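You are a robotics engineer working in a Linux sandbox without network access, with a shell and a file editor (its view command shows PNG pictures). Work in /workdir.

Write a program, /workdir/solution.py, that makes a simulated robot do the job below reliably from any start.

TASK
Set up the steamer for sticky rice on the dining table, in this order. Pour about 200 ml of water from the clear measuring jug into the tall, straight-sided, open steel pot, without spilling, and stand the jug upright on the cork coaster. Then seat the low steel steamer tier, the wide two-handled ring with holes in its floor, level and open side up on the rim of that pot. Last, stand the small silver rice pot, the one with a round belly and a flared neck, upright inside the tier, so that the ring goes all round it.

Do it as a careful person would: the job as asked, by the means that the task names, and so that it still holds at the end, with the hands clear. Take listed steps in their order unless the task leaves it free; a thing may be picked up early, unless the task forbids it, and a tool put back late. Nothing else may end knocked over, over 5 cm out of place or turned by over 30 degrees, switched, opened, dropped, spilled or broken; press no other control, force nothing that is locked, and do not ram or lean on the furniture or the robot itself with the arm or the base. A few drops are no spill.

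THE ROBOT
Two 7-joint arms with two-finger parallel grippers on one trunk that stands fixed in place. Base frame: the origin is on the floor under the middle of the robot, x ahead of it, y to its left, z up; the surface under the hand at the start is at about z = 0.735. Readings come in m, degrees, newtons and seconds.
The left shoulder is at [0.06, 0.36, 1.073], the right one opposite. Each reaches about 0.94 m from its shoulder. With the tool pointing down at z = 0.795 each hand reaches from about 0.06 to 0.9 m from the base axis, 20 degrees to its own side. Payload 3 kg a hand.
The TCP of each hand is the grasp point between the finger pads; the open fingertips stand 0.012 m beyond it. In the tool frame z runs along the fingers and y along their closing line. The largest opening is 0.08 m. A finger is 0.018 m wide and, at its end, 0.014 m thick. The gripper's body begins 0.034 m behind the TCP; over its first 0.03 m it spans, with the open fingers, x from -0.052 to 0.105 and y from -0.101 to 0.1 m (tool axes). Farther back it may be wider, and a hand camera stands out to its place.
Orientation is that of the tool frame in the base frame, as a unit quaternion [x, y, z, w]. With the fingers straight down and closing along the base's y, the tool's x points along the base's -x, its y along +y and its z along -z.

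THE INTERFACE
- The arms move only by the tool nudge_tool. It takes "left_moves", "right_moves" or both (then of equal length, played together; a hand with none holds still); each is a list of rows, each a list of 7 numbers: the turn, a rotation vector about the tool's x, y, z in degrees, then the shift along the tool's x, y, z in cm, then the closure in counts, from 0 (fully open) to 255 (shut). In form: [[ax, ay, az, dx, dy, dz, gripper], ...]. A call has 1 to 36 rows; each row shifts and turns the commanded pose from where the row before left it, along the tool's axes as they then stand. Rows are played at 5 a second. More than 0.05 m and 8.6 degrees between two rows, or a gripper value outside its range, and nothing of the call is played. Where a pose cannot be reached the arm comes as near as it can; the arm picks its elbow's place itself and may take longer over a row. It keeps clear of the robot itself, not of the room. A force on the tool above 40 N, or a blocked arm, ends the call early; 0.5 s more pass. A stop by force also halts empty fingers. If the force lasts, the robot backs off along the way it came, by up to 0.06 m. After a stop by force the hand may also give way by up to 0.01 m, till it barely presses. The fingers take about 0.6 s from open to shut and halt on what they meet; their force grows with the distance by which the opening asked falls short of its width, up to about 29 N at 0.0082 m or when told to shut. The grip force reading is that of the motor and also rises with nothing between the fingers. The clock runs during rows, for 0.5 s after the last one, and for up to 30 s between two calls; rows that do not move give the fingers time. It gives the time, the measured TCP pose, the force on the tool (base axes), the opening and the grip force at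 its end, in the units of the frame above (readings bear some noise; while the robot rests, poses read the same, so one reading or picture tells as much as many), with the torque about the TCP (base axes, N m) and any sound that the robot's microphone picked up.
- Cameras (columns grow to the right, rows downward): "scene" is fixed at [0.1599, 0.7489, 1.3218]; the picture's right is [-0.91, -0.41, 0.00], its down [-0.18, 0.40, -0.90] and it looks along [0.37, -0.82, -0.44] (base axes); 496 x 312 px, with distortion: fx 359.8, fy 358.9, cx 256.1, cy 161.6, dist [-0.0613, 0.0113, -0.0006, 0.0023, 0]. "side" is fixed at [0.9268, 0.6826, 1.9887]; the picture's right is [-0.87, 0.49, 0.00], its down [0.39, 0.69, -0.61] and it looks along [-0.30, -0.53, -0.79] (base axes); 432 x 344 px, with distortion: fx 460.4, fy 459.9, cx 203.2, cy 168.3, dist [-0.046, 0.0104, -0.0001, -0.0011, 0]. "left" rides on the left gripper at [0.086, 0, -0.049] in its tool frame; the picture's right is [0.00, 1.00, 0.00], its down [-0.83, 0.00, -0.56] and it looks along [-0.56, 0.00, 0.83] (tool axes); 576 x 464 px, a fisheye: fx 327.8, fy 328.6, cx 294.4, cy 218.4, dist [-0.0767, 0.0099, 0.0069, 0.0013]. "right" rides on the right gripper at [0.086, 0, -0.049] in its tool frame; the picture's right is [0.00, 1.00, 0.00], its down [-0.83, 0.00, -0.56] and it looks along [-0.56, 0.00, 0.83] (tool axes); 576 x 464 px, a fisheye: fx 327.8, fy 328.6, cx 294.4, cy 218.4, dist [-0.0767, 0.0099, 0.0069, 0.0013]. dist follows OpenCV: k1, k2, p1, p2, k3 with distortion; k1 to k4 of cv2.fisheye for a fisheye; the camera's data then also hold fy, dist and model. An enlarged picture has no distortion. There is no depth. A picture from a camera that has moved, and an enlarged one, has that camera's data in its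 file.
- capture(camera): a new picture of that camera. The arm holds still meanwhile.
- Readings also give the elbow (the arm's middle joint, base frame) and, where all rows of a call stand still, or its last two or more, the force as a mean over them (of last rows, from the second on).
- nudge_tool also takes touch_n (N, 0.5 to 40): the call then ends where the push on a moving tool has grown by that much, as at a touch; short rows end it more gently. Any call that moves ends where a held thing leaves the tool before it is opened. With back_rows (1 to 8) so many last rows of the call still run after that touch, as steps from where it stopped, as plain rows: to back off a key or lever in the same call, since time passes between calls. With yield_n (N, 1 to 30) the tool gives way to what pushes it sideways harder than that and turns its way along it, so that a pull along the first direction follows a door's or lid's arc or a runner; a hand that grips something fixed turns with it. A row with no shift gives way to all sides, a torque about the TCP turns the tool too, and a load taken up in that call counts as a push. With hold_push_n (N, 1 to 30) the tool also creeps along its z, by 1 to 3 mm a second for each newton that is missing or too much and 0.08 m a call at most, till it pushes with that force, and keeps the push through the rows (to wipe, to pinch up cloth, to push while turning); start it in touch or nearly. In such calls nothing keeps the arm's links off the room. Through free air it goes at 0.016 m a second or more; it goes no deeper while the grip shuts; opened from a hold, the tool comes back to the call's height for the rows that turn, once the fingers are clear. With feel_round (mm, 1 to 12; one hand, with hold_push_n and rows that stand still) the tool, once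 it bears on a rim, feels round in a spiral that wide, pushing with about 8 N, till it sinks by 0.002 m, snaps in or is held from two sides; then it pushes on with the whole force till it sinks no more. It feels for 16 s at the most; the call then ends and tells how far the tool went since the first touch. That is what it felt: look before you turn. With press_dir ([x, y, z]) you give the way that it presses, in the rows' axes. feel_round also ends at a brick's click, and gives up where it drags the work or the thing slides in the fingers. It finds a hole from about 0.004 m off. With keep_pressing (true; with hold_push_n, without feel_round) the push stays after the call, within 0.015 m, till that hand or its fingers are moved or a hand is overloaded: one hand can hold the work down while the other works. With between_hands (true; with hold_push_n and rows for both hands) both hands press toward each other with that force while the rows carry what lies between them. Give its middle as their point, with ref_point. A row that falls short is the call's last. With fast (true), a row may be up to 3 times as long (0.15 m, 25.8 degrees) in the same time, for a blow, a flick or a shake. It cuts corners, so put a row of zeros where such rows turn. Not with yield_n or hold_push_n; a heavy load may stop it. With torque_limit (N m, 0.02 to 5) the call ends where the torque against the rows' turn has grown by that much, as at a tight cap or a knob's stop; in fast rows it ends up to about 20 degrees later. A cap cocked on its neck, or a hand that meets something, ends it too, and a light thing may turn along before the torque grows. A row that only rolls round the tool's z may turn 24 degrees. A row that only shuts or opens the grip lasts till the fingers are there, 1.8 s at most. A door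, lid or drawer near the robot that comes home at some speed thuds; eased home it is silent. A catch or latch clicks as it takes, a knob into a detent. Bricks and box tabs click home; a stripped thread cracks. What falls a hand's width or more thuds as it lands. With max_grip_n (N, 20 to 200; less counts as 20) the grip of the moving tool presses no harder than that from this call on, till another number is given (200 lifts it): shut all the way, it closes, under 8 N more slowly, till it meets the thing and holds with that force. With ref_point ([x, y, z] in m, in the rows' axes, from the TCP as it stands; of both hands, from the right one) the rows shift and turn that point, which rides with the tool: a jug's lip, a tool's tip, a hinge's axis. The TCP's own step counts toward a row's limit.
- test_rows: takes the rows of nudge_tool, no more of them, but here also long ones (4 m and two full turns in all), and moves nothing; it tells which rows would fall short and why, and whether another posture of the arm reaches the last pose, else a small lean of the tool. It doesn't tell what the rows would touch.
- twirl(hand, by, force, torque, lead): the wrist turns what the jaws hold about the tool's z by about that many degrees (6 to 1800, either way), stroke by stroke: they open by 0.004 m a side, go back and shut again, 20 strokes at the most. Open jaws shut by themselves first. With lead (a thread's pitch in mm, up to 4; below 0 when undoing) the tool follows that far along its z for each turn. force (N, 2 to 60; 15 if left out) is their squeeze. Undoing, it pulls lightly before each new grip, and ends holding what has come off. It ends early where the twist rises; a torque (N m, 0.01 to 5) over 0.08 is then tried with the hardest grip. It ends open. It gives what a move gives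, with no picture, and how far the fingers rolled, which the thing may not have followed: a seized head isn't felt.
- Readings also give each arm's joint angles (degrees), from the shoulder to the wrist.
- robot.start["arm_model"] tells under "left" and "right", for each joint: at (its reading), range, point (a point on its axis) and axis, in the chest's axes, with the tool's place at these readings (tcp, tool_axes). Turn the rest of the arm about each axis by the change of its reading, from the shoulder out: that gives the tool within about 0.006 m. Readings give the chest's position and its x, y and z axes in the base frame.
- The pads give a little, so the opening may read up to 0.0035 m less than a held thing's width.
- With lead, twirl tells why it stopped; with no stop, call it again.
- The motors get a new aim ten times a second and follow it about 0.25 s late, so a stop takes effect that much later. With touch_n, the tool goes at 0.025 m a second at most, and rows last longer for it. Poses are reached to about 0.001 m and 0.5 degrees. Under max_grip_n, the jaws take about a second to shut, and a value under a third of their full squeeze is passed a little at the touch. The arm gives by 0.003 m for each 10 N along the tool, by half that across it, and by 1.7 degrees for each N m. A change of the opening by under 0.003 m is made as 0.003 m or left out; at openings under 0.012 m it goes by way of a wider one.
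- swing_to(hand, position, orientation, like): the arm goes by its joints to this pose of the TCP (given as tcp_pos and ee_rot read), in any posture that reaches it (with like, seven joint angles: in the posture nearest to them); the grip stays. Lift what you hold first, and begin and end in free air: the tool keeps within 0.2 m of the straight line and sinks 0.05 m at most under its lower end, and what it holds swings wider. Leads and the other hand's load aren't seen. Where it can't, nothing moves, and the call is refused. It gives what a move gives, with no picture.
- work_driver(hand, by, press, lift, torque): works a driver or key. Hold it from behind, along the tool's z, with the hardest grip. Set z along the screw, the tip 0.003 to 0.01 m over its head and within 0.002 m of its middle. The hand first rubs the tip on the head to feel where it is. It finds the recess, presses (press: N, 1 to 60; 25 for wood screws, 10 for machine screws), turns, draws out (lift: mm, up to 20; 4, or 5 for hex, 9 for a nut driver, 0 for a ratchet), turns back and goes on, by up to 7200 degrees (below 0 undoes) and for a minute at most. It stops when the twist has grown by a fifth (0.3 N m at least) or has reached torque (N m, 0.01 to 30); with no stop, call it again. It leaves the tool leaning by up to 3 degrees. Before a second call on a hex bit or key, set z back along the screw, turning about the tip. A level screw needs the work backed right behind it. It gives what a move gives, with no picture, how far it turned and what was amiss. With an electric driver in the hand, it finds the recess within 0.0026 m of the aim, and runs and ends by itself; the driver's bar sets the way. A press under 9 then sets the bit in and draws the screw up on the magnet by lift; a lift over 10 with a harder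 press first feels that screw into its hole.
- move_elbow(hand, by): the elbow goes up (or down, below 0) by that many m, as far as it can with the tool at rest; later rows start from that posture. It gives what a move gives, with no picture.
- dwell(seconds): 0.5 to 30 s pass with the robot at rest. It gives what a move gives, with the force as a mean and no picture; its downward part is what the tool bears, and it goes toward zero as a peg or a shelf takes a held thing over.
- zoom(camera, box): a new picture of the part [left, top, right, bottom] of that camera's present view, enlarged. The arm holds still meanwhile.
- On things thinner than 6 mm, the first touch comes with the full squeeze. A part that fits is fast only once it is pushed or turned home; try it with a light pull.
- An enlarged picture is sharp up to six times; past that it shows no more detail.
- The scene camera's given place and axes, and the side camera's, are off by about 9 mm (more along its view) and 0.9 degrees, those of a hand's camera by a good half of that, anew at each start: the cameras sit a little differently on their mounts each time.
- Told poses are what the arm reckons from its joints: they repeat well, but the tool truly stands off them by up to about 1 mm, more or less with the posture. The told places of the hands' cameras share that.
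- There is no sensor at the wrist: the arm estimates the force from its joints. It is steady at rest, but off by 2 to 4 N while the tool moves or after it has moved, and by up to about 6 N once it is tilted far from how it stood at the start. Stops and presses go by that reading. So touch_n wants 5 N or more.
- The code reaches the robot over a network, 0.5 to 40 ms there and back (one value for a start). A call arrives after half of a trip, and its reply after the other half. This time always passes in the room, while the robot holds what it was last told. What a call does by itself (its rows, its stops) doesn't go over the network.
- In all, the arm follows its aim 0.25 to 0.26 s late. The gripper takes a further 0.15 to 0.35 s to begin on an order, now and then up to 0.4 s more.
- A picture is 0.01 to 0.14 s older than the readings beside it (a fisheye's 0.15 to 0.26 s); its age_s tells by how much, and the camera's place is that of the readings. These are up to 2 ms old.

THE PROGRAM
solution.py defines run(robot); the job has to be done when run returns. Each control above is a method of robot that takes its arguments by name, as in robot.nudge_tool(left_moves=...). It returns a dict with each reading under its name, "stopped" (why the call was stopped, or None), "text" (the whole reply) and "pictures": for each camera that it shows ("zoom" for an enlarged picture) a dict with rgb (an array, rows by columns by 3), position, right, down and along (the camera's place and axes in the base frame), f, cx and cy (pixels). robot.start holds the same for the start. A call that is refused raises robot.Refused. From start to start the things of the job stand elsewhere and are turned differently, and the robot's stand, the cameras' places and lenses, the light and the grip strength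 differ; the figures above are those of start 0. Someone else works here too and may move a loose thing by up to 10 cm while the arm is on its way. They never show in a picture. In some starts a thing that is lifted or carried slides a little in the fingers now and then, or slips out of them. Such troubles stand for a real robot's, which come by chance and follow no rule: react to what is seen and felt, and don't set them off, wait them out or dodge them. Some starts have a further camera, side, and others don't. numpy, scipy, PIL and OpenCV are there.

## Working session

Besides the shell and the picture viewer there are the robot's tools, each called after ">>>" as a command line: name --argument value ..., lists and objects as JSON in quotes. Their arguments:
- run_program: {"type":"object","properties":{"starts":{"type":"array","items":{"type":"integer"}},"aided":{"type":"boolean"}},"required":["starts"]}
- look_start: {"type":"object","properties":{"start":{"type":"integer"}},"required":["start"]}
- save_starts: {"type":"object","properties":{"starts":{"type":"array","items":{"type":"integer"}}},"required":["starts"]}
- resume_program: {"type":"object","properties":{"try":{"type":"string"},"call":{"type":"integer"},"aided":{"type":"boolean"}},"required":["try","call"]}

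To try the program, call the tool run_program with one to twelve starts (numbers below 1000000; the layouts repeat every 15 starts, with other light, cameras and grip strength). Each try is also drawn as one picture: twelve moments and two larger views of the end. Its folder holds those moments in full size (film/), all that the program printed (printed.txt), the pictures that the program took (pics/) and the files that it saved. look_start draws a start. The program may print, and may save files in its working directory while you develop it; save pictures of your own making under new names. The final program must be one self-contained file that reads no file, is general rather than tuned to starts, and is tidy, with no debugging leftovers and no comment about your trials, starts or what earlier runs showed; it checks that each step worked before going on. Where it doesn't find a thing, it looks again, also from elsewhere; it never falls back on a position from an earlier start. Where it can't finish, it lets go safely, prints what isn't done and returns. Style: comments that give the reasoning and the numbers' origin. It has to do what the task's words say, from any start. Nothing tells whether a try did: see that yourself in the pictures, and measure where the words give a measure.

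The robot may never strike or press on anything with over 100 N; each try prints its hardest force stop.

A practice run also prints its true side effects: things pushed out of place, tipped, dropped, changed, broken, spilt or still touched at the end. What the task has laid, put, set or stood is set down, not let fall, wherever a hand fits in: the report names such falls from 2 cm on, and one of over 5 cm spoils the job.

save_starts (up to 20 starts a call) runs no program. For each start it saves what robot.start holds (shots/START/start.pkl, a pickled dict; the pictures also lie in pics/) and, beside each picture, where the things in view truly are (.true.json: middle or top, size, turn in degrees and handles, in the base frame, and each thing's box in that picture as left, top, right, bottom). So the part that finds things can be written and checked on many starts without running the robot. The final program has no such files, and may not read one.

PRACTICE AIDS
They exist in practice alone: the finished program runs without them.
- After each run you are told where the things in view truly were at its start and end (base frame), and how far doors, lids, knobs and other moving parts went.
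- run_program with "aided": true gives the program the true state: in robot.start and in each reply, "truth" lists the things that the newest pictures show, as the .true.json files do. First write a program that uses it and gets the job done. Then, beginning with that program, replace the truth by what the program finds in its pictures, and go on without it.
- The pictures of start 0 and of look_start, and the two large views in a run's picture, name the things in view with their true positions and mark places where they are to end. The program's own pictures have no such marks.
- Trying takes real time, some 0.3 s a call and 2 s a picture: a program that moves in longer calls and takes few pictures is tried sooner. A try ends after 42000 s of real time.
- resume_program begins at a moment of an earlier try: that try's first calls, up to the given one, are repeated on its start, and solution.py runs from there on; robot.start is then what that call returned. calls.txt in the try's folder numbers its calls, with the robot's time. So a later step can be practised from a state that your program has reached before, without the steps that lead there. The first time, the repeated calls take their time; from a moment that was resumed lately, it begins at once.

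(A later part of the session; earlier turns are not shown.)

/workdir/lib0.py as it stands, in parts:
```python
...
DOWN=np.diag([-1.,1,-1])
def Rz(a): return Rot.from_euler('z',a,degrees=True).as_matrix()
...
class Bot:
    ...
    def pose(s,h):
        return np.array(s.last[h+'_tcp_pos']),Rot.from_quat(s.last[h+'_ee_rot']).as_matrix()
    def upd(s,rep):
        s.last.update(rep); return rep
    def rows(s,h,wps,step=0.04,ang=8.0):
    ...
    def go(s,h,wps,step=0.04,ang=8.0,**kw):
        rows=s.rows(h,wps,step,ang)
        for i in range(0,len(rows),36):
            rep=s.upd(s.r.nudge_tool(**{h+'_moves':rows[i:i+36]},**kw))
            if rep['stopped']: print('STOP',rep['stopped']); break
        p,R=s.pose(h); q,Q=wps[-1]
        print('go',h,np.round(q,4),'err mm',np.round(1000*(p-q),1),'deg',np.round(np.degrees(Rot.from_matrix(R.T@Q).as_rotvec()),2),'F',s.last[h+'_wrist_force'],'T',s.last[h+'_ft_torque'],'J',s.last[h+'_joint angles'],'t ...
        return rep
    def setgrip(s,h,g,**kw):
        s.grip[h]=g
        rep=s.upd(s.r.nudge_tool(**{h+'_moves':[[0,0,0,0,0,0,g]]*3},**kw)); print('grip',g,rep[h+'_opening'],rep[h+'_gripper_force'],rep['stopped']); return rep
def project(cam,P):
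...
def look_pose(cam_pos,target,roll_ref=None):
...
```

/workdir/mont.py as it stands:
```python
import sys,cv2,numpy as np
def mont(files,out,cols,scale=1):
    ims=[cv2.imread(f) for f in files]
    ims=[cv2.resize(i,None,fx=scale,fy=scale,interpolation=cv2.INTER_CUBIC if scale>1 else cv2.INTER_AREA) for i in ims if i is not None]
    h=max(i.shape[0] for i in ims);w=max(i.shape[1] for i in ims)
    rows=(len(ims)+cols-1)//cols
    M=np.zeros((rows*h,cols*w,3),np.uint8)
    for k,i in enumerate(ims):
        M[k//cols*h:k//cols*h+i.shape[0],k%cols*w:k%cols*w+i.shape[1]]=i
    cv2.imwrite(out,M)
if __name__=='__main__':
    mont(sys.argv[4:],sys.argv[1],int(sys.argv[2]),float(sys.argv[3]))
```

View /workdir/v/a.png

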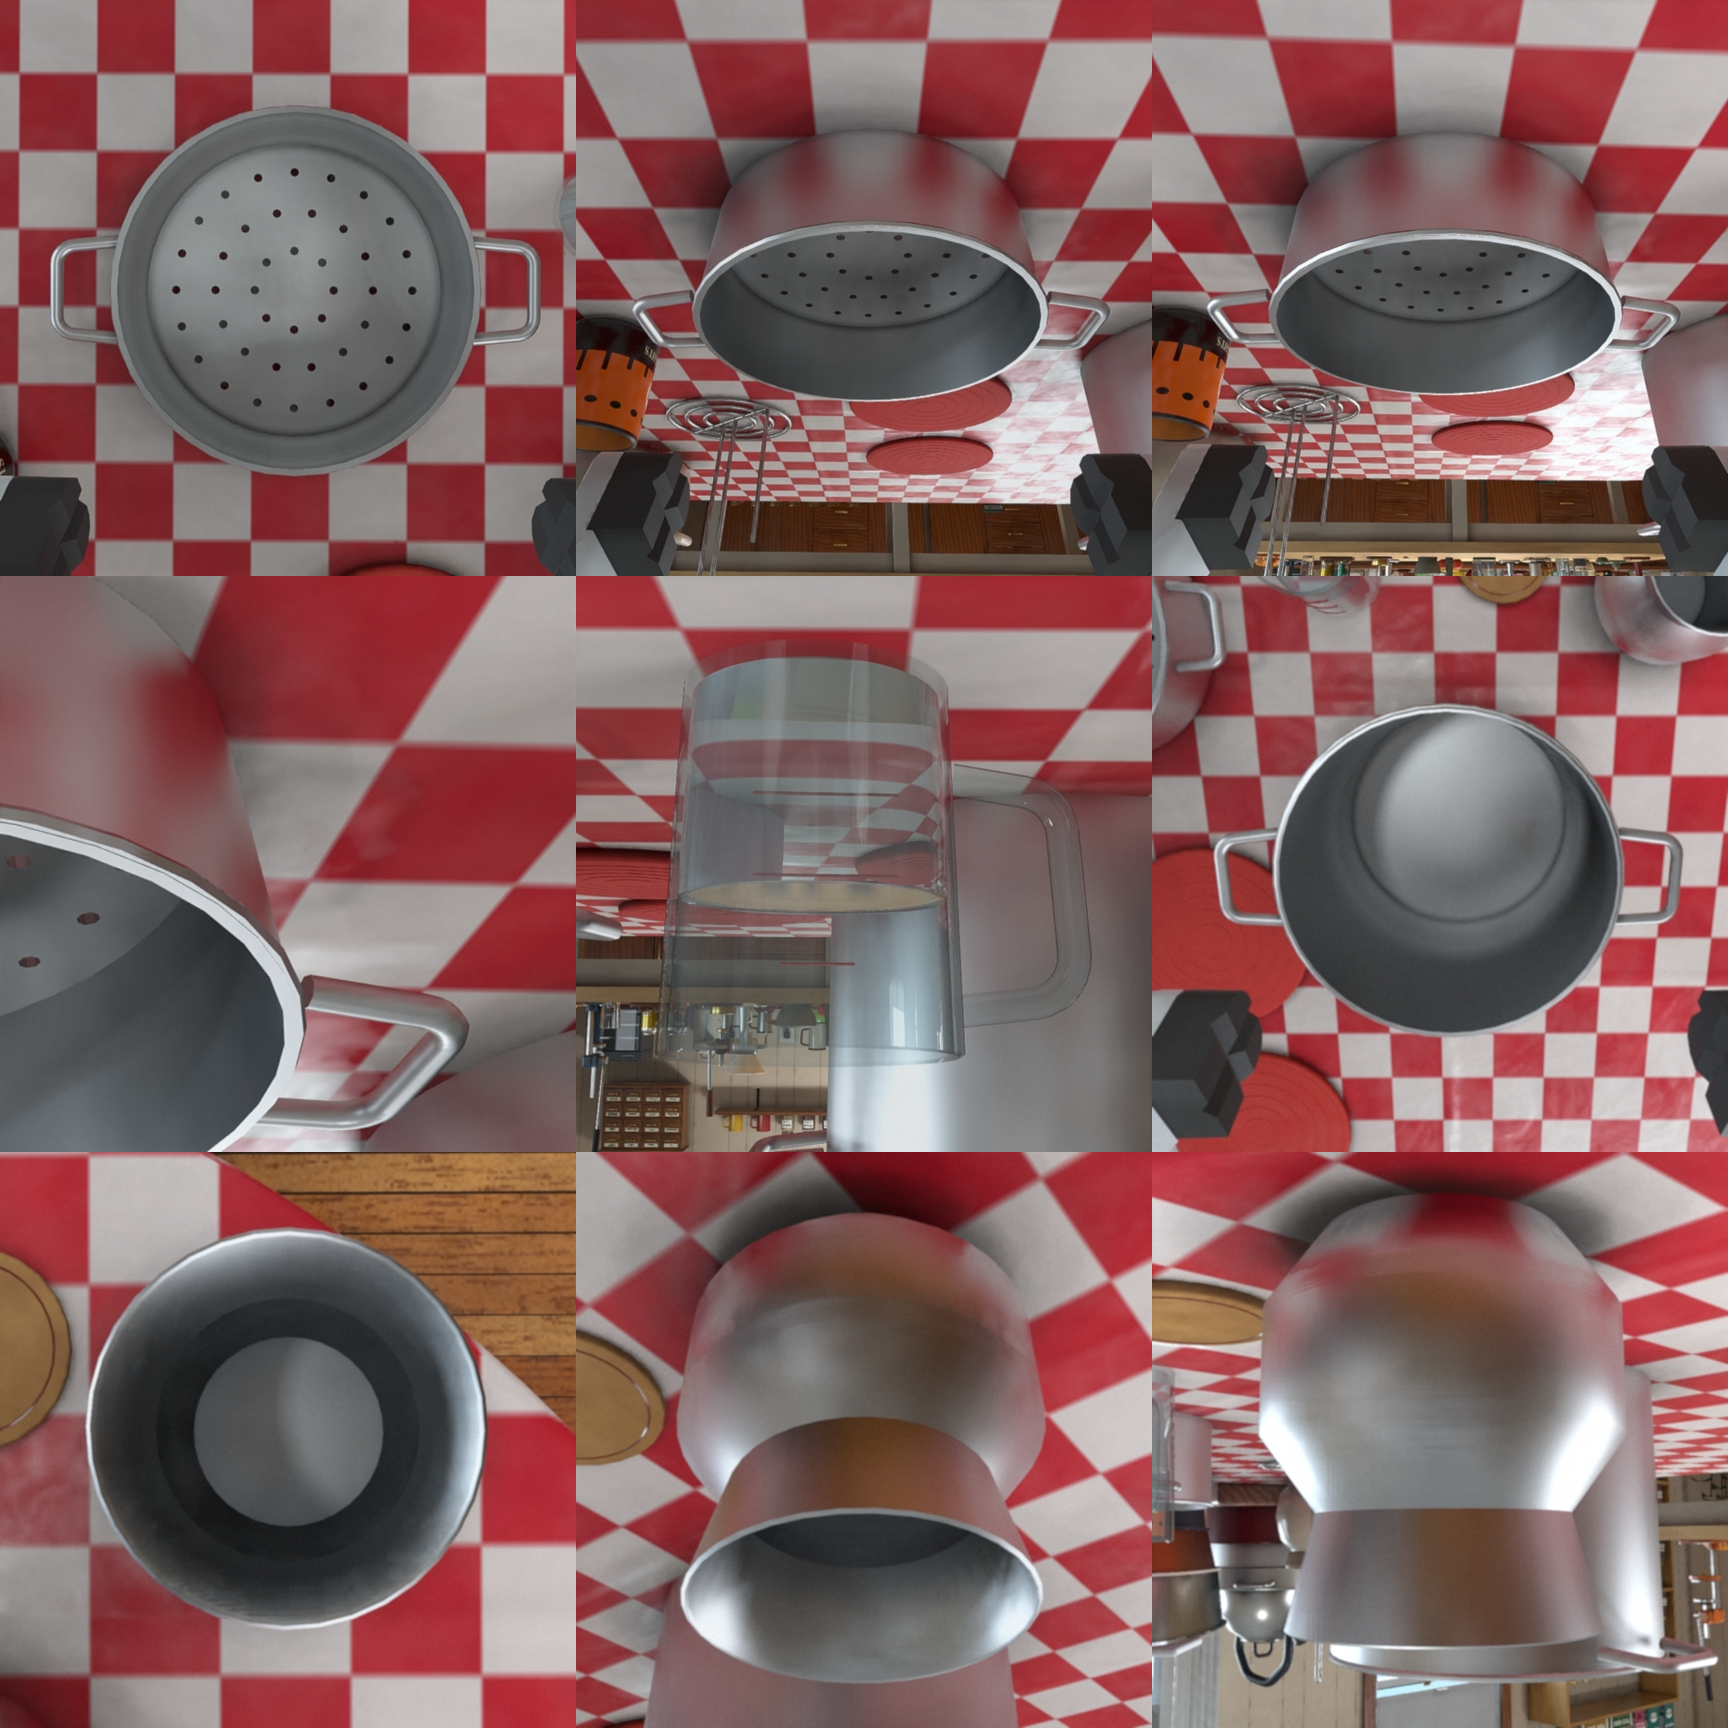

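View /workdir/v/b.png

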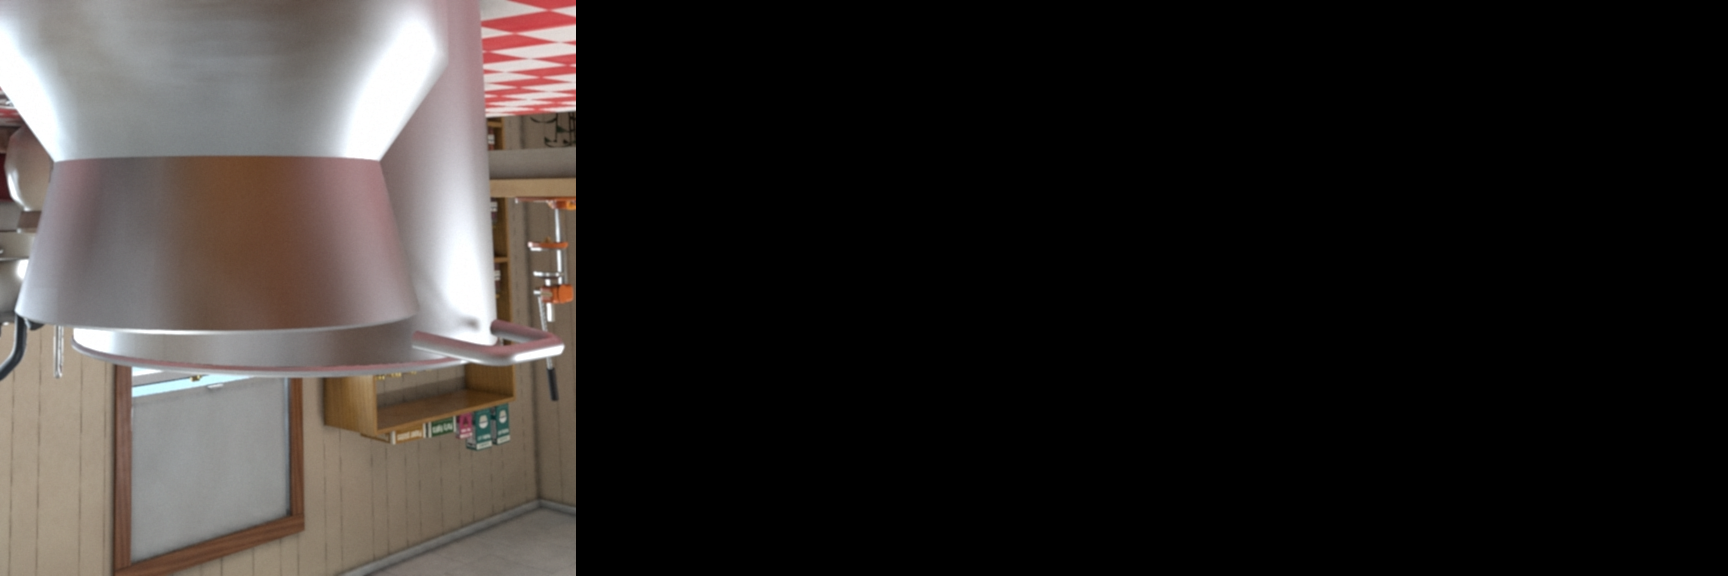

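```bash
cd /workdir; cat > geo.py <<'E'
import json,numpy as np,cv2
from lib0 import *
def load(path):
    c=json.load(open(path.replace('.png','.json')))
    c={k:(np.array(v) if isinstance(v,list) else v) for k,v in c.items()}
    c['rgb']=cv2.imread(path)[:,:,::-1].copy(); return c
def rectify(cam,origin,ex,ey,w,h,res):
    a,b=np.meshgrid((np.arange(w)-w/2)*res,(np.arange(h)-h/2)*res)
    P=np.array(origin)+a[...,None]*np.array(ex)+b[...,None]*np.array(ey)
    uv=project(cam,P.reshape(-1,3)).reshape(h,w,2).astype(np.float32)
    return cv2.remap(cam['rgb'],uv[...,0],uv[...,1],cv2.INTER_CUBIC)
def grid(im,res,step=0.01):
    im=im.copy(); h,w=im.shape[:2]; n=step/res
    for k in range(-40,41):
        x=int(round(w/2+k*n)); y=int(round(h/2+k*n))
        if 0<=x<w: im[::6,x]=(255,255,0); cv2.putText(im,str(k),(x,12),0,0.4,(0,255,0))
        if 0<=y<h: im[y,::6]=(255,255,0); cv2.putText(im,str(-k),(2,y),0,0.4,(0,255,0))
    return im
def save(p,im): cv2.imwrite(p,im[:,:,::-1])
E
python3 -c "
from geo import *
c=load('runs/003_start8/pics/018_zoom.png'); print(c['position'])
a=grid(rectify(c,[0.5,0.04,0.79],[0,-1,0],[0,0,-1],900,900,0.00018),0.00018)
c=load('runs/003_start8/pics/034_zoom.png'); print(c['position'])
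d=np.array([0.521,0.319,0])-c['position']; d[2]=0; d/=np.linalg.norm(d)
b=grid(rectify(c,[0.521,0.319,0.805],np.cross(d,[0,0,1]),[0,0,-1],900,900,0.0002),0.0002)
save('v/a.png',np.hstack([a,b]))
"
```

```text
[0.249  0.0377 0.8302]
[0.3206 0.5409 0.846 ]
```

View /workdir/v/a.png

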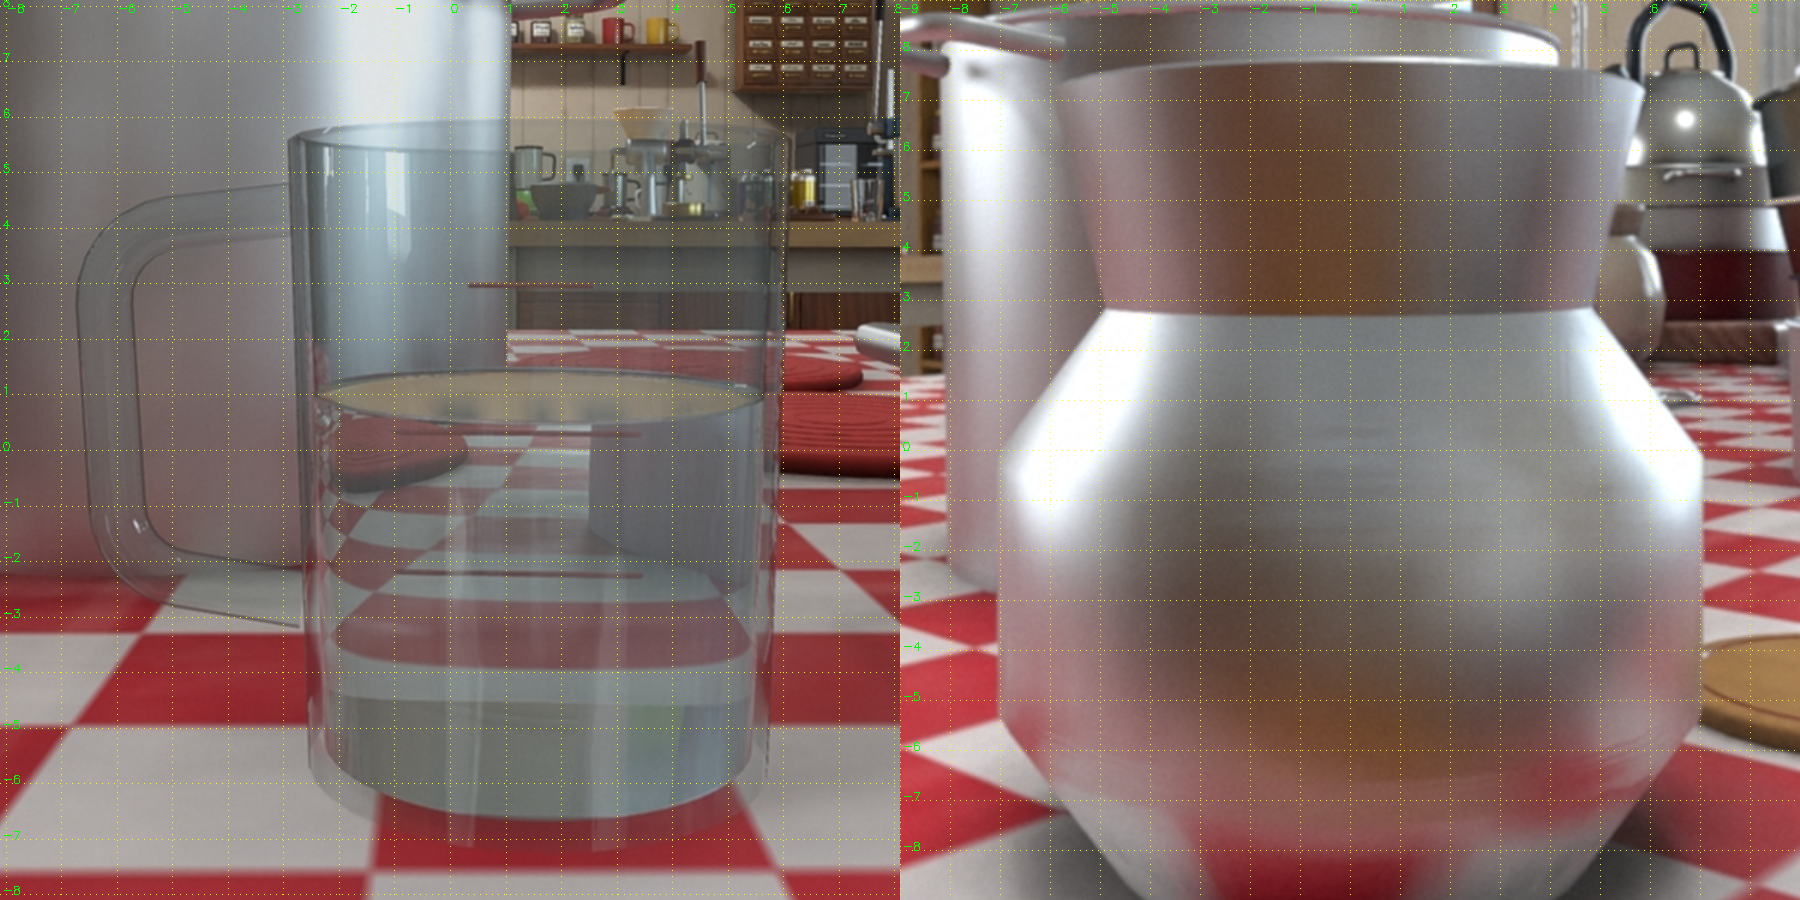

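```bash
cd /workdir; cat > ex3.py <<'E'
def run(robot):
    b=Bot(robot)
    th={t['name']:t for t in robot.start['truth']}
    def truth(name,cam='side'):
        rep=robot.capture(camera=cam)
        for t in rep['truth']:
            if t['name']==name: print('  TRUE',{k:v for k,v in t.items() if k not in('size','name')})
        return rep['pictures'][cam]
    def zoom(c,P,rad,name):
        cam=truth(name,c)
        u,v=project(cam,P)[0]; half=cam['f']*rad/np.linalg.norm(P-cam['position'])
        return robot.zoom(camera=c,box=[int(u-half),int(v-half),int(u+half),int(v+half)])
    j=th['measuring jug']; yaw=j['yaw']; hd=Rz(yaw)[:,0]
    ax=np.array(j['centre'])-0.022*hd; ax[2]=0.735
    h='left'
    R=Rz(yaw)@DOWN
    G=ax+0.078*hd+[0,0,0.087]
    print(robot.test_rows(left_moves=b.rows(h,[(G+[0,0,0.2],R),(G,R),(G+[0.6,0,0],R)],step=1,ang=90)))
    b.grip[h]=100
    b.go(h,[(G+[0,0,0.2],R),(G+[0,0,0.05],R)])
    b.go(h,[(G,R)],step=0.015)
    print(b.upd(robot.dwell(seconds=1))['text'])
    truth('measuring jug','left')
    b.setgrip(h,255)
    truth('measuring jug','left')
    b.go(h,[(G+[0,0,0.03],R)],step=0.005)
    print(b.upd(robot.dwell(seconds=1))['text'])
    zoom('scene',ax+[0,0,0.1],0.12,'measuring jug')
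    b.go(h,[(G+[0,0,0.2],R)],step=0.015)
    print(b.upd(robot.dwell(seconds=5))['text'])
    zoom('scene',ax+[0,0,0.3],0.12,'measuring jug')
    truth('measuring jug','left')
    b.upd(robot.dwell(seconds=10)); truth('measuring jug','left')
    b.go(h,[(G+[0,0,0.02],R)],step=0.015)
    b.go(h,[(G+[0,0,-0.003],R)],step=0.003,touch_n=6)
    truth('measuring jug','left')
    b.setgrip(h,100)
    b.go(h,[(G+[0,0,0.3],R)],step=0.03)
    truth('measuring jug','left')
    # tier, one hand on the wall
    t=th['steamer tier']; T=np.array(t['centre']); h='right'
    d=Rz(t['yaw']+90)[:,0]
    if d[1]>0: d=-d
    a=np.degrees(np.arctan2(-d[1],-d[0]))-90
    R=Rz(a)@DOWN; G=T+0.113*d; G[2]=0.813-0.02
    b.grip[h]=120
    b.go(h,[(G+[0,0,0.1],R)]); b.go(h,[(G,R)],step=0.015)
    print(b.upd(robot.dwell(seconds=1))['text'])
    b.setgrip(h,255); truth('steamer tier','right')
    b.go(h,[(G+[0,0,0.1],R)],step=0.008)
    print(b.upd(robot.dwell(seconds=1))['text'])
    zoom('scene',T+[0,0,0.1],0.17,'steamer tier'); truth('steamer tier','right')
    b.go(h,[(G+[0,0,0.3],R)],step=0.02)
    b.upd(robot.dwell(seconds=5))
    b.go('left',[look_pose(T+[-0.12,0.33,0.2],T+[0,0,0.28])])
    zoom('left',T+[0,0,0.29],0.15,'steamer tier')
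    b.go(h,[(G+[0,0,0.03],R)],step=0.02)
    b.go(h,[(G+[0,0,-0.003],R)],step=0.003,touch_n=8)
    b.setgrip(h,120);truth('steamer tier','right')
    b.go(h,[(G+[0,0,0.2],R)],step=0.02)
E
cat lib0.py ex3.py > solution.py
```

```text
(no output)
```

>>> run_program --starts '[0]' --aided true

```text
start 0: the program ran to its end; ended at 78 s after 44 calls; force stops 0; side effects: none; picture: runs/004_start0/film.png
truly, at the start (base frame, m): measuring jug middle [0.5, 0.04, 0.79], turned 90.0 degrees; steamer pot middle [0.74, 0.13, 0.83], turned 90.0 degrees; cork coaster middle [0.46, 0.14, 0.738], turned 90.0 degrees; steamer tier middle [0.522, -0.221, 0.774], turned -22.0 degrees; sticky rice pot middle [0.521, 0.311, 0.806], turned -76.0 degrees
truly, at the end (base frame, m): measuring jug middle [0.499, 0.041, 0.79], turned 89.0 degrees; steamer pot middle [0.74, 0.13, 0.83], turned 90.0 degrees; cork coaster middle [0.46, 0.14, 0.738], turned 90.0 degrees; steamer tier middle [0.525, -0.221, 0.774], turned -24.0 degrees; sticky rice pot middle [0.521, 0.311, 0.806], turned -76.0 degrees; autumn mug middle [0.688, -0.489, 0.788], turned -130.0 degrees; plastic box lid middle [0.725, -0.625, 0.988], turned 130.0 degrees; oilcloth clip middle [0.332, -0.58, 0.723], turned 90.0 degrees; plastic tub middle [0.545, -0.71, 0.805], turned 90.0 degrees
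'yaw': -23.0, 'tilt': 0, 'foot_top_z': [0.735, 0.813]}
go right [ 0.4797 -0.3258  0.893 ] err mm [ 0.   1.  -0.4] deg [-0.7   0.02 -0.01] F [-1.5, -0.6, -3.9] T [-0.23, -0.08, -0.03] J [2.4, -2.0, 2.5, 152.1, -1.0, 30.2, 27.8] t 52.1
t: 53.6
left_tcp_pos: [0.4994, 0.0958, 1.1225]
left_ee_rot: [0.708, -0.706, 0.002, -0.001]
left_wrist_force: [0.1, -1.1, -0.6]
left_mean force: [0.1, -1.13, -0.64]
left_ft_torque: [0.22, 0.22, -0.12]
left_opening: 0.0489
left_gripper_force: 0.1
left_joint angles: [-45.9, -25.9, 67.8, 119.2, 25.1, 72.5, 102.0]
left_elbow: [0.039, 0.228, 1.371]
right_tcp_pos: [0.4796, -0.325, 0.8925]
right_ee_rot: [0.191, 0.982, -0.006, -0.001]
right_wrist_force: [-1.5, -0.6, -3.9]
right_mean force: [-1.49, -0.67, -3.92]
right_ft_torque: [-0.23, -0.09, -0.04]
right_opening: 0.0051
right_gripper_force: 29.1
right_joint angles: [2.4, -2.0, 2.5, 152.1, -1.0, 30.2, 27.7]
right_elbow: [0.131, -0.353, 1.3918]
chest position: [0.0002, 0.0, 1.0729]
chest axes: [[1.0, 0.0, -0.0001], [0.0, 1.0, 0.0], [0.0001, 0.0, 1.0]]
  TRUE {'centre': [0.524, -0.222, 0.867], 'yaw': -24.0, 'tilt': 3, 'foot_top_z': [0.822, 0.912]}
  TRUE {'centre': [0.524, -0.222, 0.867], 'yaw': -24.0, 'tilt': 3, 'foot_top_z': [0.822, 0.912]}
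go right [ 0.4797 -0.3258  1.093 ] err mm [-1.8 -0.1  0.4] deg [-0.23  0.04 -0.15] F [-1.8, -0.1, -3.8] T [-0.17, 0.04, -0.04] J [2.4, -23.4, 2.2, 139.6, 0.7, 63.8, 26.2] t 56.4
go left [0.4283 0.0367 1.0363] err mm [0.  0.1 0. ] deg [-0.13 -0.17  0.11] F [-1.3, -1.6, 1.6] T [0.27, 0.35, 0.02] J [-29.8, -36.6, 62.6, 156.1, 125.4, 63.4, -123.4] t 67.5
  TRUE {'centre': [0.524, -0.222, 1.069], 'yaw': -24.0, 'tilt': 2, 'foot_top_z': [1.025, 1.113]}
go right [ 0.4797 -0.3258  0.823 ] err mm [-1.  -0.2 -0.6] deg [ 0.02  0.11 -0.15] F [-1.8, -0.6, -1.9] T [-0.09, -0.05, 0.04] J [2.9, 10.0, 1.6, 152.2, -1.2, 17.6, 27.7] t 70.8
STOP stopped in row 11 (right hand): the force on the tool changed by as much as was asked; the commanded pose now lies on the row's line, as far along as the tool got
go right [ 0.4797 -0.3258  0.79  ] err mm [1.3 1.2 4.6] deg [ 1.42  0.08 -0.15] F [-2.7, -0.8, -1.5] T [0.12, -0.32, 0.07] J [0.9, 15.5, 3.6, 151.3, 1.4, 12.5, 25.0] t 73.9
grip 120 0.0423 0.2 None
  TRUE {'centre': [0.525, -0.221, 0.774], 'yaw': -24.0, 'tilt': 0, 'foot_top_z': [0.735, 0.813]}
go right [ 0.4797 -0.3258  0.993 ] err mm [ 0.2 -0.5 -0.1] deg [-0.16 -0.2  -0.15] F [-0.4, -1.0, -0.6] T [0.06, -0.06, -0.01] J [2.7, -15.4, 1.9, 148.0, 0.6, 47.6, 26.2] t 78.2
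```

```bash
cd /workdir; d=$(ls -d runs/* | tail -1); grep -v -E "^(chest|left_elbow|right_elbow|.*joint angles:|.*ee_rot:|.*opening:|.*gripper_force:)" $d/printed.txt | cut -c1-900; python3 mont.py v/a.png 4 0.8 $(ls $d/pics/*.png | tail -n +5)
```

```text
{'stopped': None, 'text': 'left hand would fall short: row 3 (row 3: the arm is stretched; short by 0.279 m and 0.0 degrees; no clear posture reaches the last pose from here)', 'left hand would fall short': 'row 3 (row 3: the arm is stretched; short by 0.279 m and 0.0 degrees; no clear posture reaches the last pose from here)', 'truth': [{'name': 'measuring jug', 'centre': [0.5, 0.04, 0.79], 'size': [0.13, 0.086, 0.11], 'yaw': 90.0, 'tilt': 0, 'foot_top_z': [0.735, 0.845], 'handles': [[0.5, 0.097, 0.799]]}, {'name': 'steamer pot', 'centre': [0.74, 0.13, 0.83], 'size': [0.324, 0.232, 0.19], 'yaw': 90.0, 'tilt': 0, 'foot_top_z': [0.735, 0.925]}, {'name': 'cork coaster', 'centre': [0.46, 0.14, 0.738], 'size': [0.094, 0.094, 0.006], 'yaw': 90.0, 'tilt': 0, 'foot_top_z': [0.735, 0.741]}, {'name': 'steamer tier', 'centre': [0.522, -0.221, 0.774], 'size': [0.325, 0.233, 0.078], 'yaw': -22.0, 't
go left [0.5   0.096 0.872] err mm [ 0.2  0.1 -1.1] deg [ 0.16 -0.   -0.16] F [-0.7, -1.5, 0.2] T [0.15, 0.03, -0.08] J [-91.9, -24.4, 124.7, 133.0, 34.0, 37.7, 97.0] t 4.5
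go left [0.5   0.096 0.822] err mm [-0.2 -0.3  1.3] deg [ 0.16 -0.   -0.16] F [-0.8, -2.2, -0.5] T [0.23, 0.05, 0.03] J [-97.8, -31.1, 132.3, 131.7, 43.1, 34.1, 91.1] t 5.8
t: 7.3
left_tcp_pos: [0.4999, 0.0958, 0.8232]
left_wrist_force: [-0.7, -2.3, -0.5]
left_mean force: [-0.69, -2.25, -0.57]
left_ft_torque: [0.25, 0.04, 0.06]
right_tcp_pos: [0.4877, -0.186, 1.1824]
right_wrist_force: [-1.7, 0.0, -1.2]
right_mean force: [-1.73, 0.04, -1.4]
right_ft_torque: [0.01, -0.19, -0.06]
  TRUE {'centre': [0.5, 0.04, 0.79], 'yaw': 90.0, 'tilt': 0, 'foot_top_z': [0.735, 0.845], 'handles': [[0.5, 0.097, 0.799]]}
grip 255 0.0099 28.7 None
  TRUE {'centre': [0.5, 0.04, 0.79], 'yaw': 90.0, 'tilt': 0, 'foot_top_z': [0.735, 0.845], 'handles': [[0.499, 0.097, 0.799]]}
go left [0.5   0.096 0.852] err mm [-0.3 -0.5 -0.3] deg [-0.24  0.08  0.16] F [0.3, -1.8, -3.3] T [0.6, 0.16, -0.12] J [-93.9, -27.2, 127.6, 132.9, 37.8, 35.7, 95.0] t 10.9
t: 12.4
left_tcp_pos: [0.4998, 0.0955, 0.8517]
left_wrist_force: [0.2, -1.7, -3.3]
left_mean force: [0.23, -1.75, -3.26]
left_ft_torque: [0.59, 0.15, -0.13]
right_tcp_pos: [0.4878, -0.186, 1.1823]
right_wrist_force: [-1.3, 0.5, -1.6]
right_mean force: [-1.44, 0.39, -1.74]
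right_ft_torque: [-0.04, -0.11, -0.04]
  TRUE {'centre': [0.5, 0.04, 0.818], 'yaw': 90.0, 'tilt': 0, 'foot_top_z': [0.763, 0.874], 'handles': [[0.5, 0.097, 0.827]]}
go left [0.5   0.096 1.022] err mm [-0.7  0.2  1. ] deg [-0.   -0.32  0.08] F [0.6, -2.1, -5.4] T [0.49, 0.15, -0.24] J [-52.9, -19.5, 80.5, 128.6, 23.5, 56.9, 103.8] t 15.4
t: 20.9
left_tcp_pos: [0.4994, 0.0964, 1.0227]
left_wrist_force: [0.6, -1.9, -5.2]
left_mean force: [0.61, -1.93, -5.34]
left_ft_torque: [0.46, 0.16, -0.23]
right_tcp_pos: [0.4878, -0.186, 1.1823]
right_wrist_force: [-1.2, -0.6, -1.2]
right_mean force: [-1.17, -0.59, -1.28]
right_ft_torque: [0.08, -0.15, -0.03]
  TRUE {'centre': [0.499, 0.05, 0.978], 'yaw': 90.0, 'tilt': 15, 'foot_top_z': [0.908, 1.048], 'handles': [[0.499, 0.103, 1.001]]}
  TRUE {'centre': [0.499, 0.05, 0.978], 'yaw': 90.0, 'tilt': 15, 'foot_top_z': [0.908, 1.048], 'handles': [[0.499, 0.103, 1.001]]}
  TRUE {'centre': [0.499, 0.05, 0.978], 'yaw': 90.0, 'tilt': 15, 'foot_top_z': [0.907, 1.048], 'handles': [[0.499, 0.103, 1.001]]}
go left [0.5   0.096 0.842] err mm [0.9 0.7 2.2] deg [-0.08 -0.73 -0.16] F [-1.2, 1.0, 4.4] T [-0.16, -0.02, -0.13] J [-89.8, -32.3, 123.4, 131.8, 46.9, 38.4, 88.2] t 34.7
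STOP stopped in row 9 (left hand): the force on the tool changed by as much as was asked; the commanded pose now lies on the row's line, as far along as the tool got
go left [0.5   0.096 0.819] err mm [-0.6  0.9  3.2] deg [-0.08  0.24 -0.32] F [-1.2, 1.5, -4.0] T [0.15, 0.08, -0.05] J [-91.7, -35.4, 126.4, 131.1, 49.9, 37.3, 86.7] t 37.1
  TRUE {'centre': [0.499, 0.041, 0.79], 'yaw': 90.0, 'tilt': 0, 'foot_top_z': [0.735, 0.845], 'handles': [[0.499, 0.098, 0.799]]}
grip 100 0.0489 0.1 None
go left [0.5   0.096 1.122] err mm [-0.4 -0.2  0.4] deg [-0.16  0.32  0.16] F [-2.1, -1.2, -0.5] T [0.11, 0.01, -0.16] J [-46.4, -25.7, 68.3, 118.9, 24.6, 72.9, 102.3] t 41.4
  TRUE {'centre': [0.499, 0.041, 0.79], 'yaw': 89.0, 'tilt': 0, 'foot_top_z': [0.735, 0.845], 'handles': [[0.499, 0.098, 0.799]]}
go right [ 0.4797 -0.3258  0.893 ] err mm [-0.3 -0.  -0.3] deg [0.25 0.07 0.1 ] F [-2.2, -0.2, 0.0] T [0.01, -0.19, -0.05] J [2.0, -2.3, 2.7, 152.5, 0.6, 29.5, 26.0] t 43.8
go right [ 0.4797 -0.3258  0.793 ] err mm [ 0.7 -0.3  1.3] deg [-0.13 -0.09  0.21] F [-1.3, -0.3, -0.1] T [0.02, -0.12, -0.05] J [2.4, 15.6, 1.7, 150.9, -2.2, 13.7, 28.0] t 45.7
t: 47.2
left_tcp_pos: [0.4996, 0.0959, 1.1225]
left_wrist_force: [-0.3, -1.2, -1.3]
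left_mean force: [-0.28, -1.25, -1.26]
left_ft_torque: [0.21, 0.15, -0.07]
right_tcp_pos: [0.4804, -0.3262, 0.794]
right_wrist_force: [-1.3, -0.4, -0.2]
right_mean force: [-1.26, -0.39, -0.24]
right_ft_torque: [0.03, -0.11, -0.06]
grip 255 0.0054 28.4 None
  TRUE {'centre': [0.524, -0.221, 0.774], 'yaw': -23.0, 'tilt': 0, 'foot_top_z': [0.735, 0.813]}
go right [ 0.4797 -0.3258  0.893 ] err mm [ 0.   1.  -0.4] deg [-0.7   0.02 -0.01] F [-1.5, -0.6, -3.9] T [-0.23, -0.08, -0.03] J [2.4, -2.0, 2.5, 152.1, -1.0, 30.2, 27.8] t 52.1
t: 53.6
left_tcp_pos: [0.4994, 0.0958, 1.1225]
left_wrist_force: [0.1, -1.1, -0.6]
left_mean force: [0.1, -1.13, -0.64]
left_ft_torque: [0.22, 0.22, -0.12]
right_tcp_pos: [0.4796, -0.325, 0.8925]
right_wrist_force: [-1.5, -0.6, -3.9]
right_mean force: [-1.49, -0.67, -3.92]
right_ft_torque: [-0.23, -0.09, -0.04]
  TRUE {'centre': [0.524, -0.222, 0.867], 'yaw': -24.0, 'tilt': 3, 'foot_top_z': [0.822, 0.912]}
  TRUE {'centre': [0.524, -0.222, 0.867], 'yaw': -24.0, 'tilt': 3, 'foot_top_z': [0.822, 0.912]}
go right [ 0.4797 -0.3258  1.093 ] err mm [-1.8 -0.1  0.4] deg [-0.23  0.04 -0.15] F [-1.8, -0.1, -3.8] T [-0.17, 0.04, -0.04] J [2.4, -23.4, 2.2, 139.6, 0.7, 63.8, 26.2] t 56.4
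go left [0.4283 0.0367 1.0363] err mm [0.  0.1 0. ] deg [-0.13 -0.17  0.11] F [-1.3, -1.6, 1.6] T [0.27, 0.35, 0.02] J [-29.8, -36.6, 62.6, 156.1, 125.4, 63.4, -123.4] t 67.5
  TRUE {'centre': [0.524, -0.222, 1.069], 'yaw': -24.0, 'tilt': 2, 'foot_top_z': [1.025, 1.113]}
go right [ 0.4797 -0.3258  0.823 ] err mm [-1.  -0.2 -0.6] deg [ 0.02  0.11 -0.15] F [-1.8, -0.6, -1.9] T [-0.09, -0.05, 0.04] J [2.9, 10.0, 1.6, 152.2, -1.2, 17.6, 27.7] t 70.8
STOP stopped in row 11 (right hand): the force on the tool changed by as much as was asked; the commanded pose now lies on the row's line, as far along as the tool got
go right [ 0.4797 -0.3258  0.79  ] err mm [1.3 1.2 4.6] deg [ 1.42  0.08 -0.15] F [-2.7, -0.8, -1.5] T [0.12, -0.32, 0.07] J [0.9, 15.5, 3.6, 151.3, 1.4, 12.5, 25.0] t 73.9
grip 120 0.0423 0.2 None
  TRUE {'centre': [0.525, -0.221, 0.774], 'yaw': -24.0, 'tilt': 0, 'foot_top_z': [0.735, 0.813]}
go right [ 0.4797 -0.3258  0.993 ] err mm [ 0.2 -0.5 -0.1] deg [-0.16 -0.2  -0.15] F [-0.4, -1.0, -0.6] T [0.06, -0.06, -0.01] J [2.7, -15.4, 1.9, 148.0, 0.6, 47.6, 26.2] t 78.2
```

View /workdir/v/a.png

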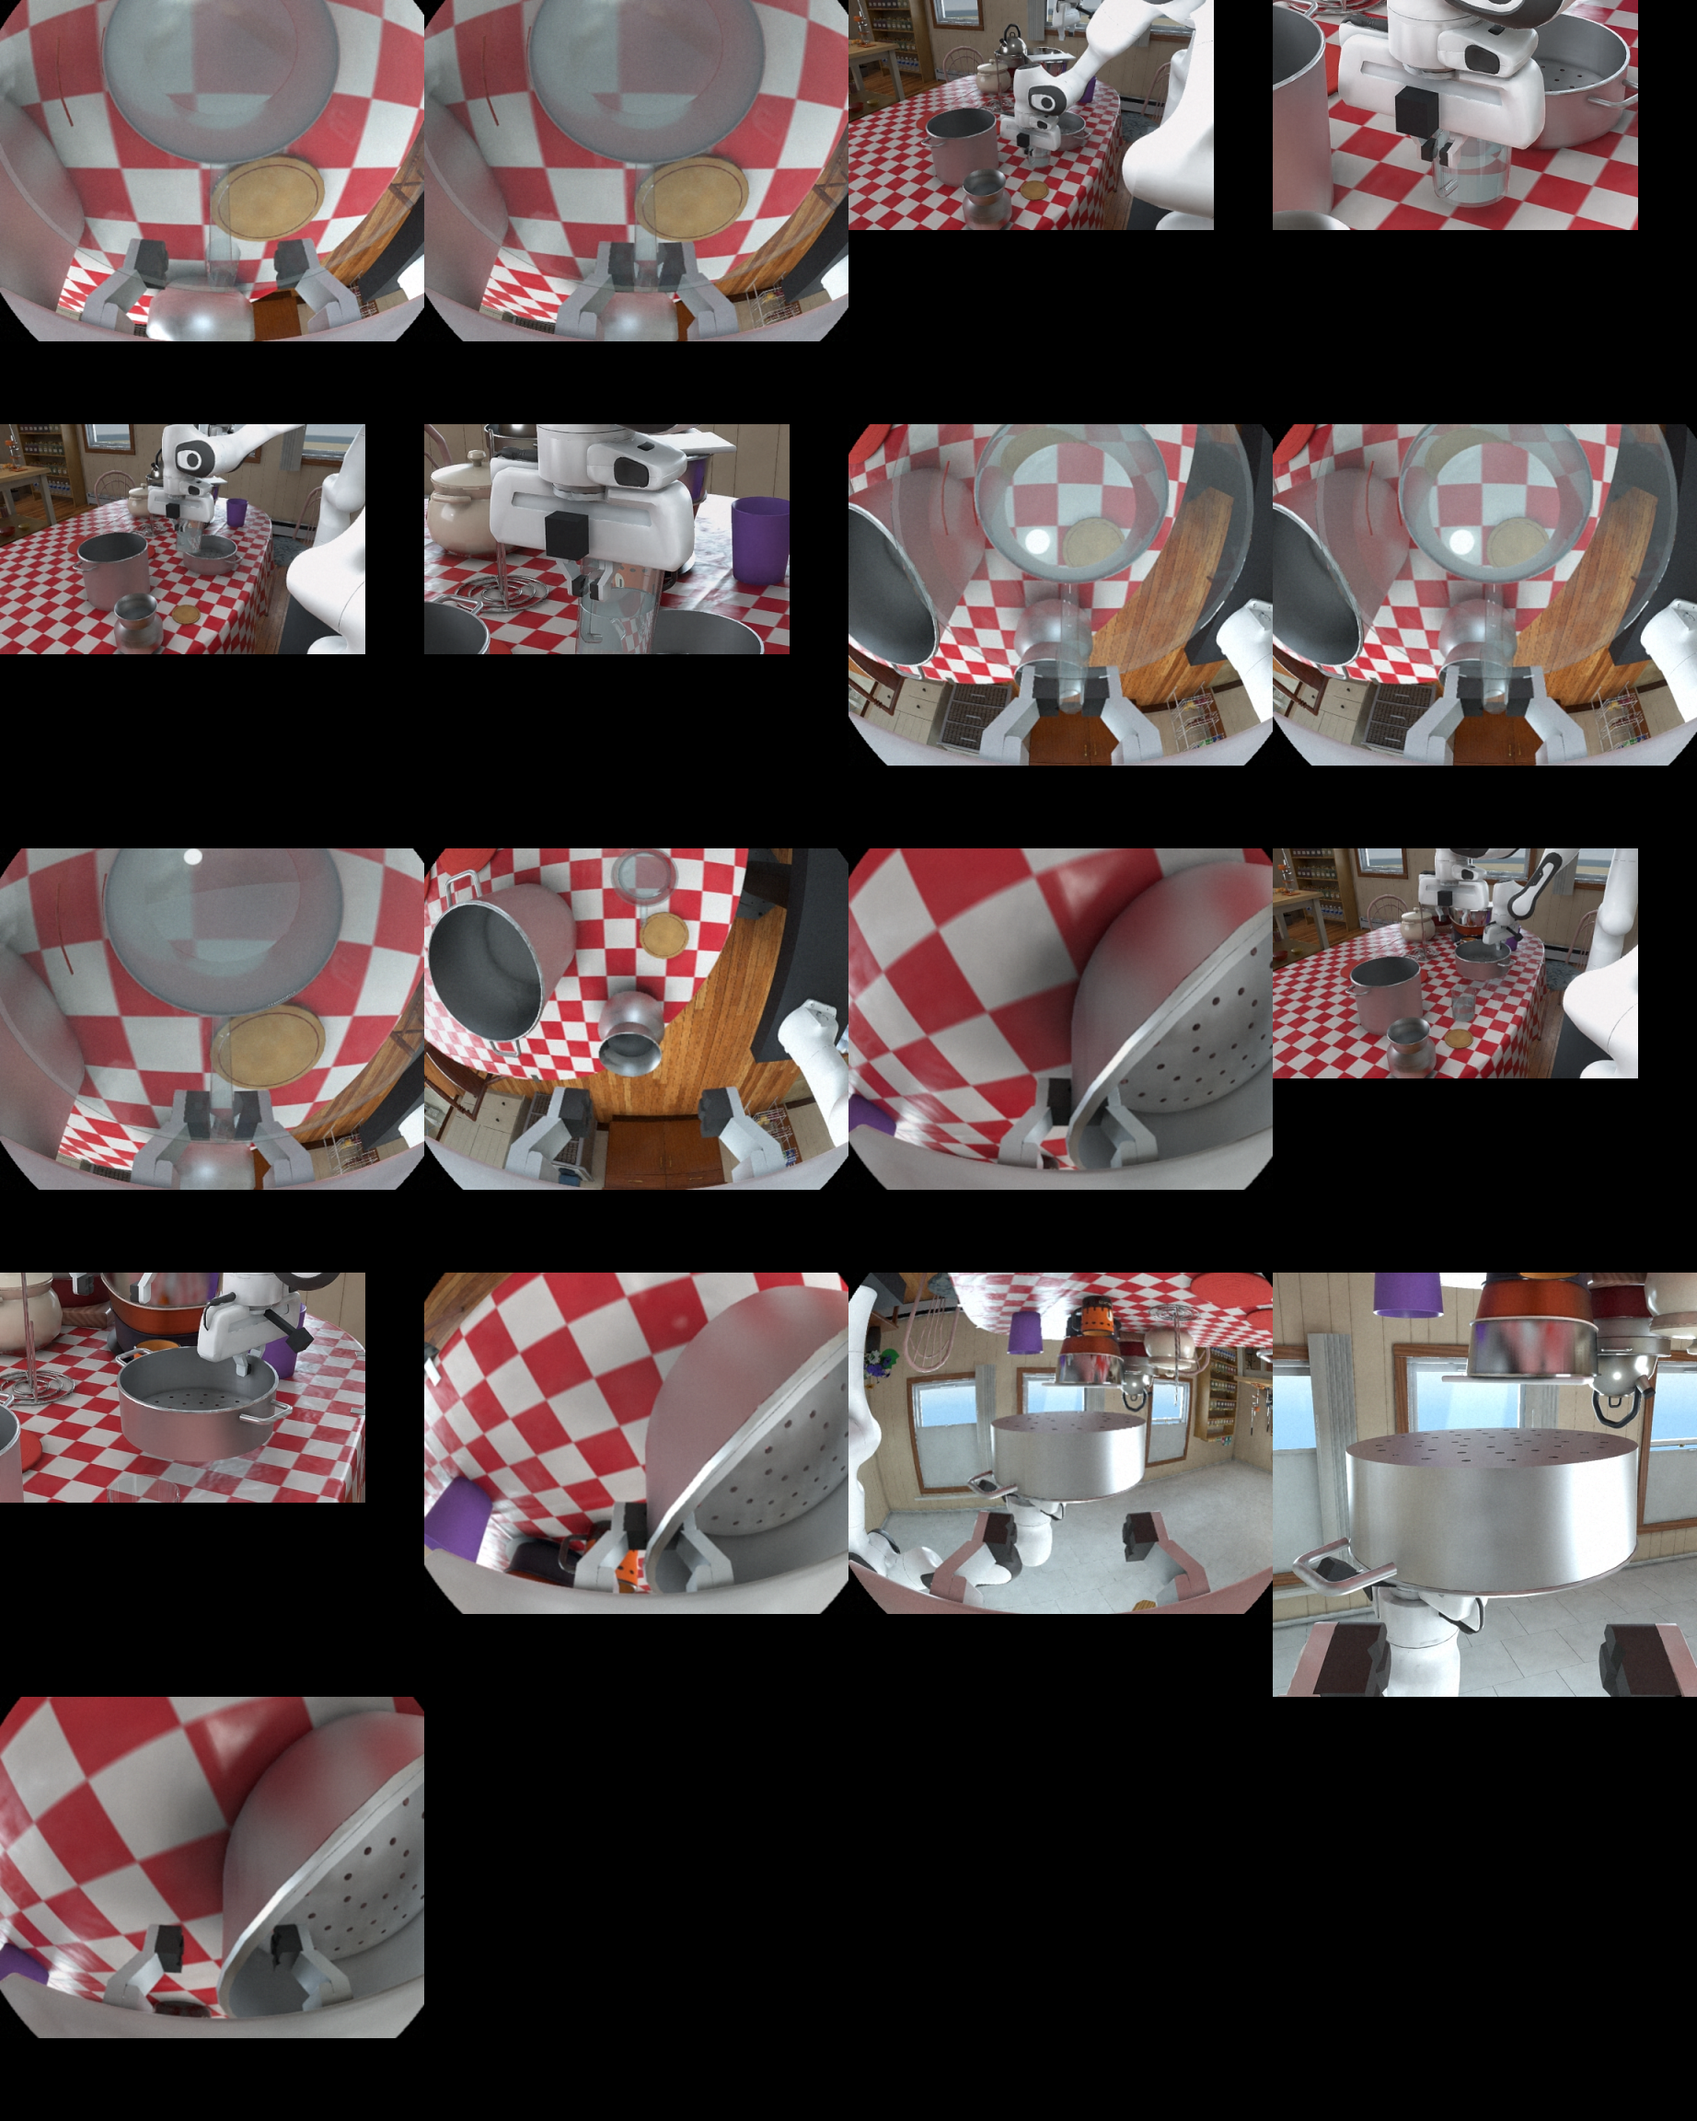

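```bash
cd /workdir; python3 - <<'E'
s=open('lib0.py').read()
s=s.replace("        print('go',h,","        if VERB or np.linalg.norm(p-q)>0.006: print('go',h,").replace("DOWN=np","VERB=False\nDOWN=np",1)
s=s.replace("print('STOP',rep['stopped'])","print('STOP',rep['stopped'][:90])")
open('lib0.py','w').write(s)
E
cat > ex4.py <<'E'
def run(robot):
    b=Bot(robot)
    th={t['name']:t for t in robot.start['truth']}
    def truth(name,h,cam='side'):
        rep=robot.capture(camera=cam)
        for t in rep['truth']:
            if t['name']==name:
                p,R=b.pose(h)
                print('(%s %d F%.1f)'%(' '.join('%.0f'%x for x in 1000*R.T@(np.array(t['centre'])-p)),t['tilt'],b.last[h+'_wrist_force'][2]),end=' '); return t
        print('?',end=' ')
    j=th['measuring jug']
    for mode in ['handle','wall']:
        yaw=j['yaw']; hd=Rz(yaw)[:,0]
        ax=np.array(j['centre'])-0.022*hd; ax[2]=0.735
        h='left'
        if mode=='handle':
            R=Rz(yaw)@DOWN; G=ax+0.076*hd+[0,0,0.087]
        else:
            R=Rz(-45)@DOWN; G=ax-0.0412*R[:,1]+[0,0,0.097]
        b.grip[h]=120
        b.go(h,[(G+[0,0,0.2],R),(G+[0,0,0.05],R)])
        b.go(h,[(G,R)],step=0.015)
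        print(mode,end=' ');b.setgrip(h,255)
        truth('measuring jug',h,h)
        for d,st in [([0,0,0.03],0.005),([0,0,0.1],0.005),([0,0,0.2],0.008),([0,0.1,0.2],0.01),([0,0,0.2],0.01),([0,0,0.05],0.02),([0,0,0.2],0.02),([0,0,0.03],0.01)]:
            b.go(h,[(G+d,R)],step=st); truth('measuring jug',h,h)
        b.go(h,[(G+[0,0,0.0],R)],step=0.003,touch_n=8)
        print();b.setgrip(h,120)
        b.go(h,[(G+[0,0,0.2],R)],step=0.02)
        j=truth('measuring jug',h,h);print()
E
cat lib0.py ex4.py > solution.py
```

```text
(no output)
```

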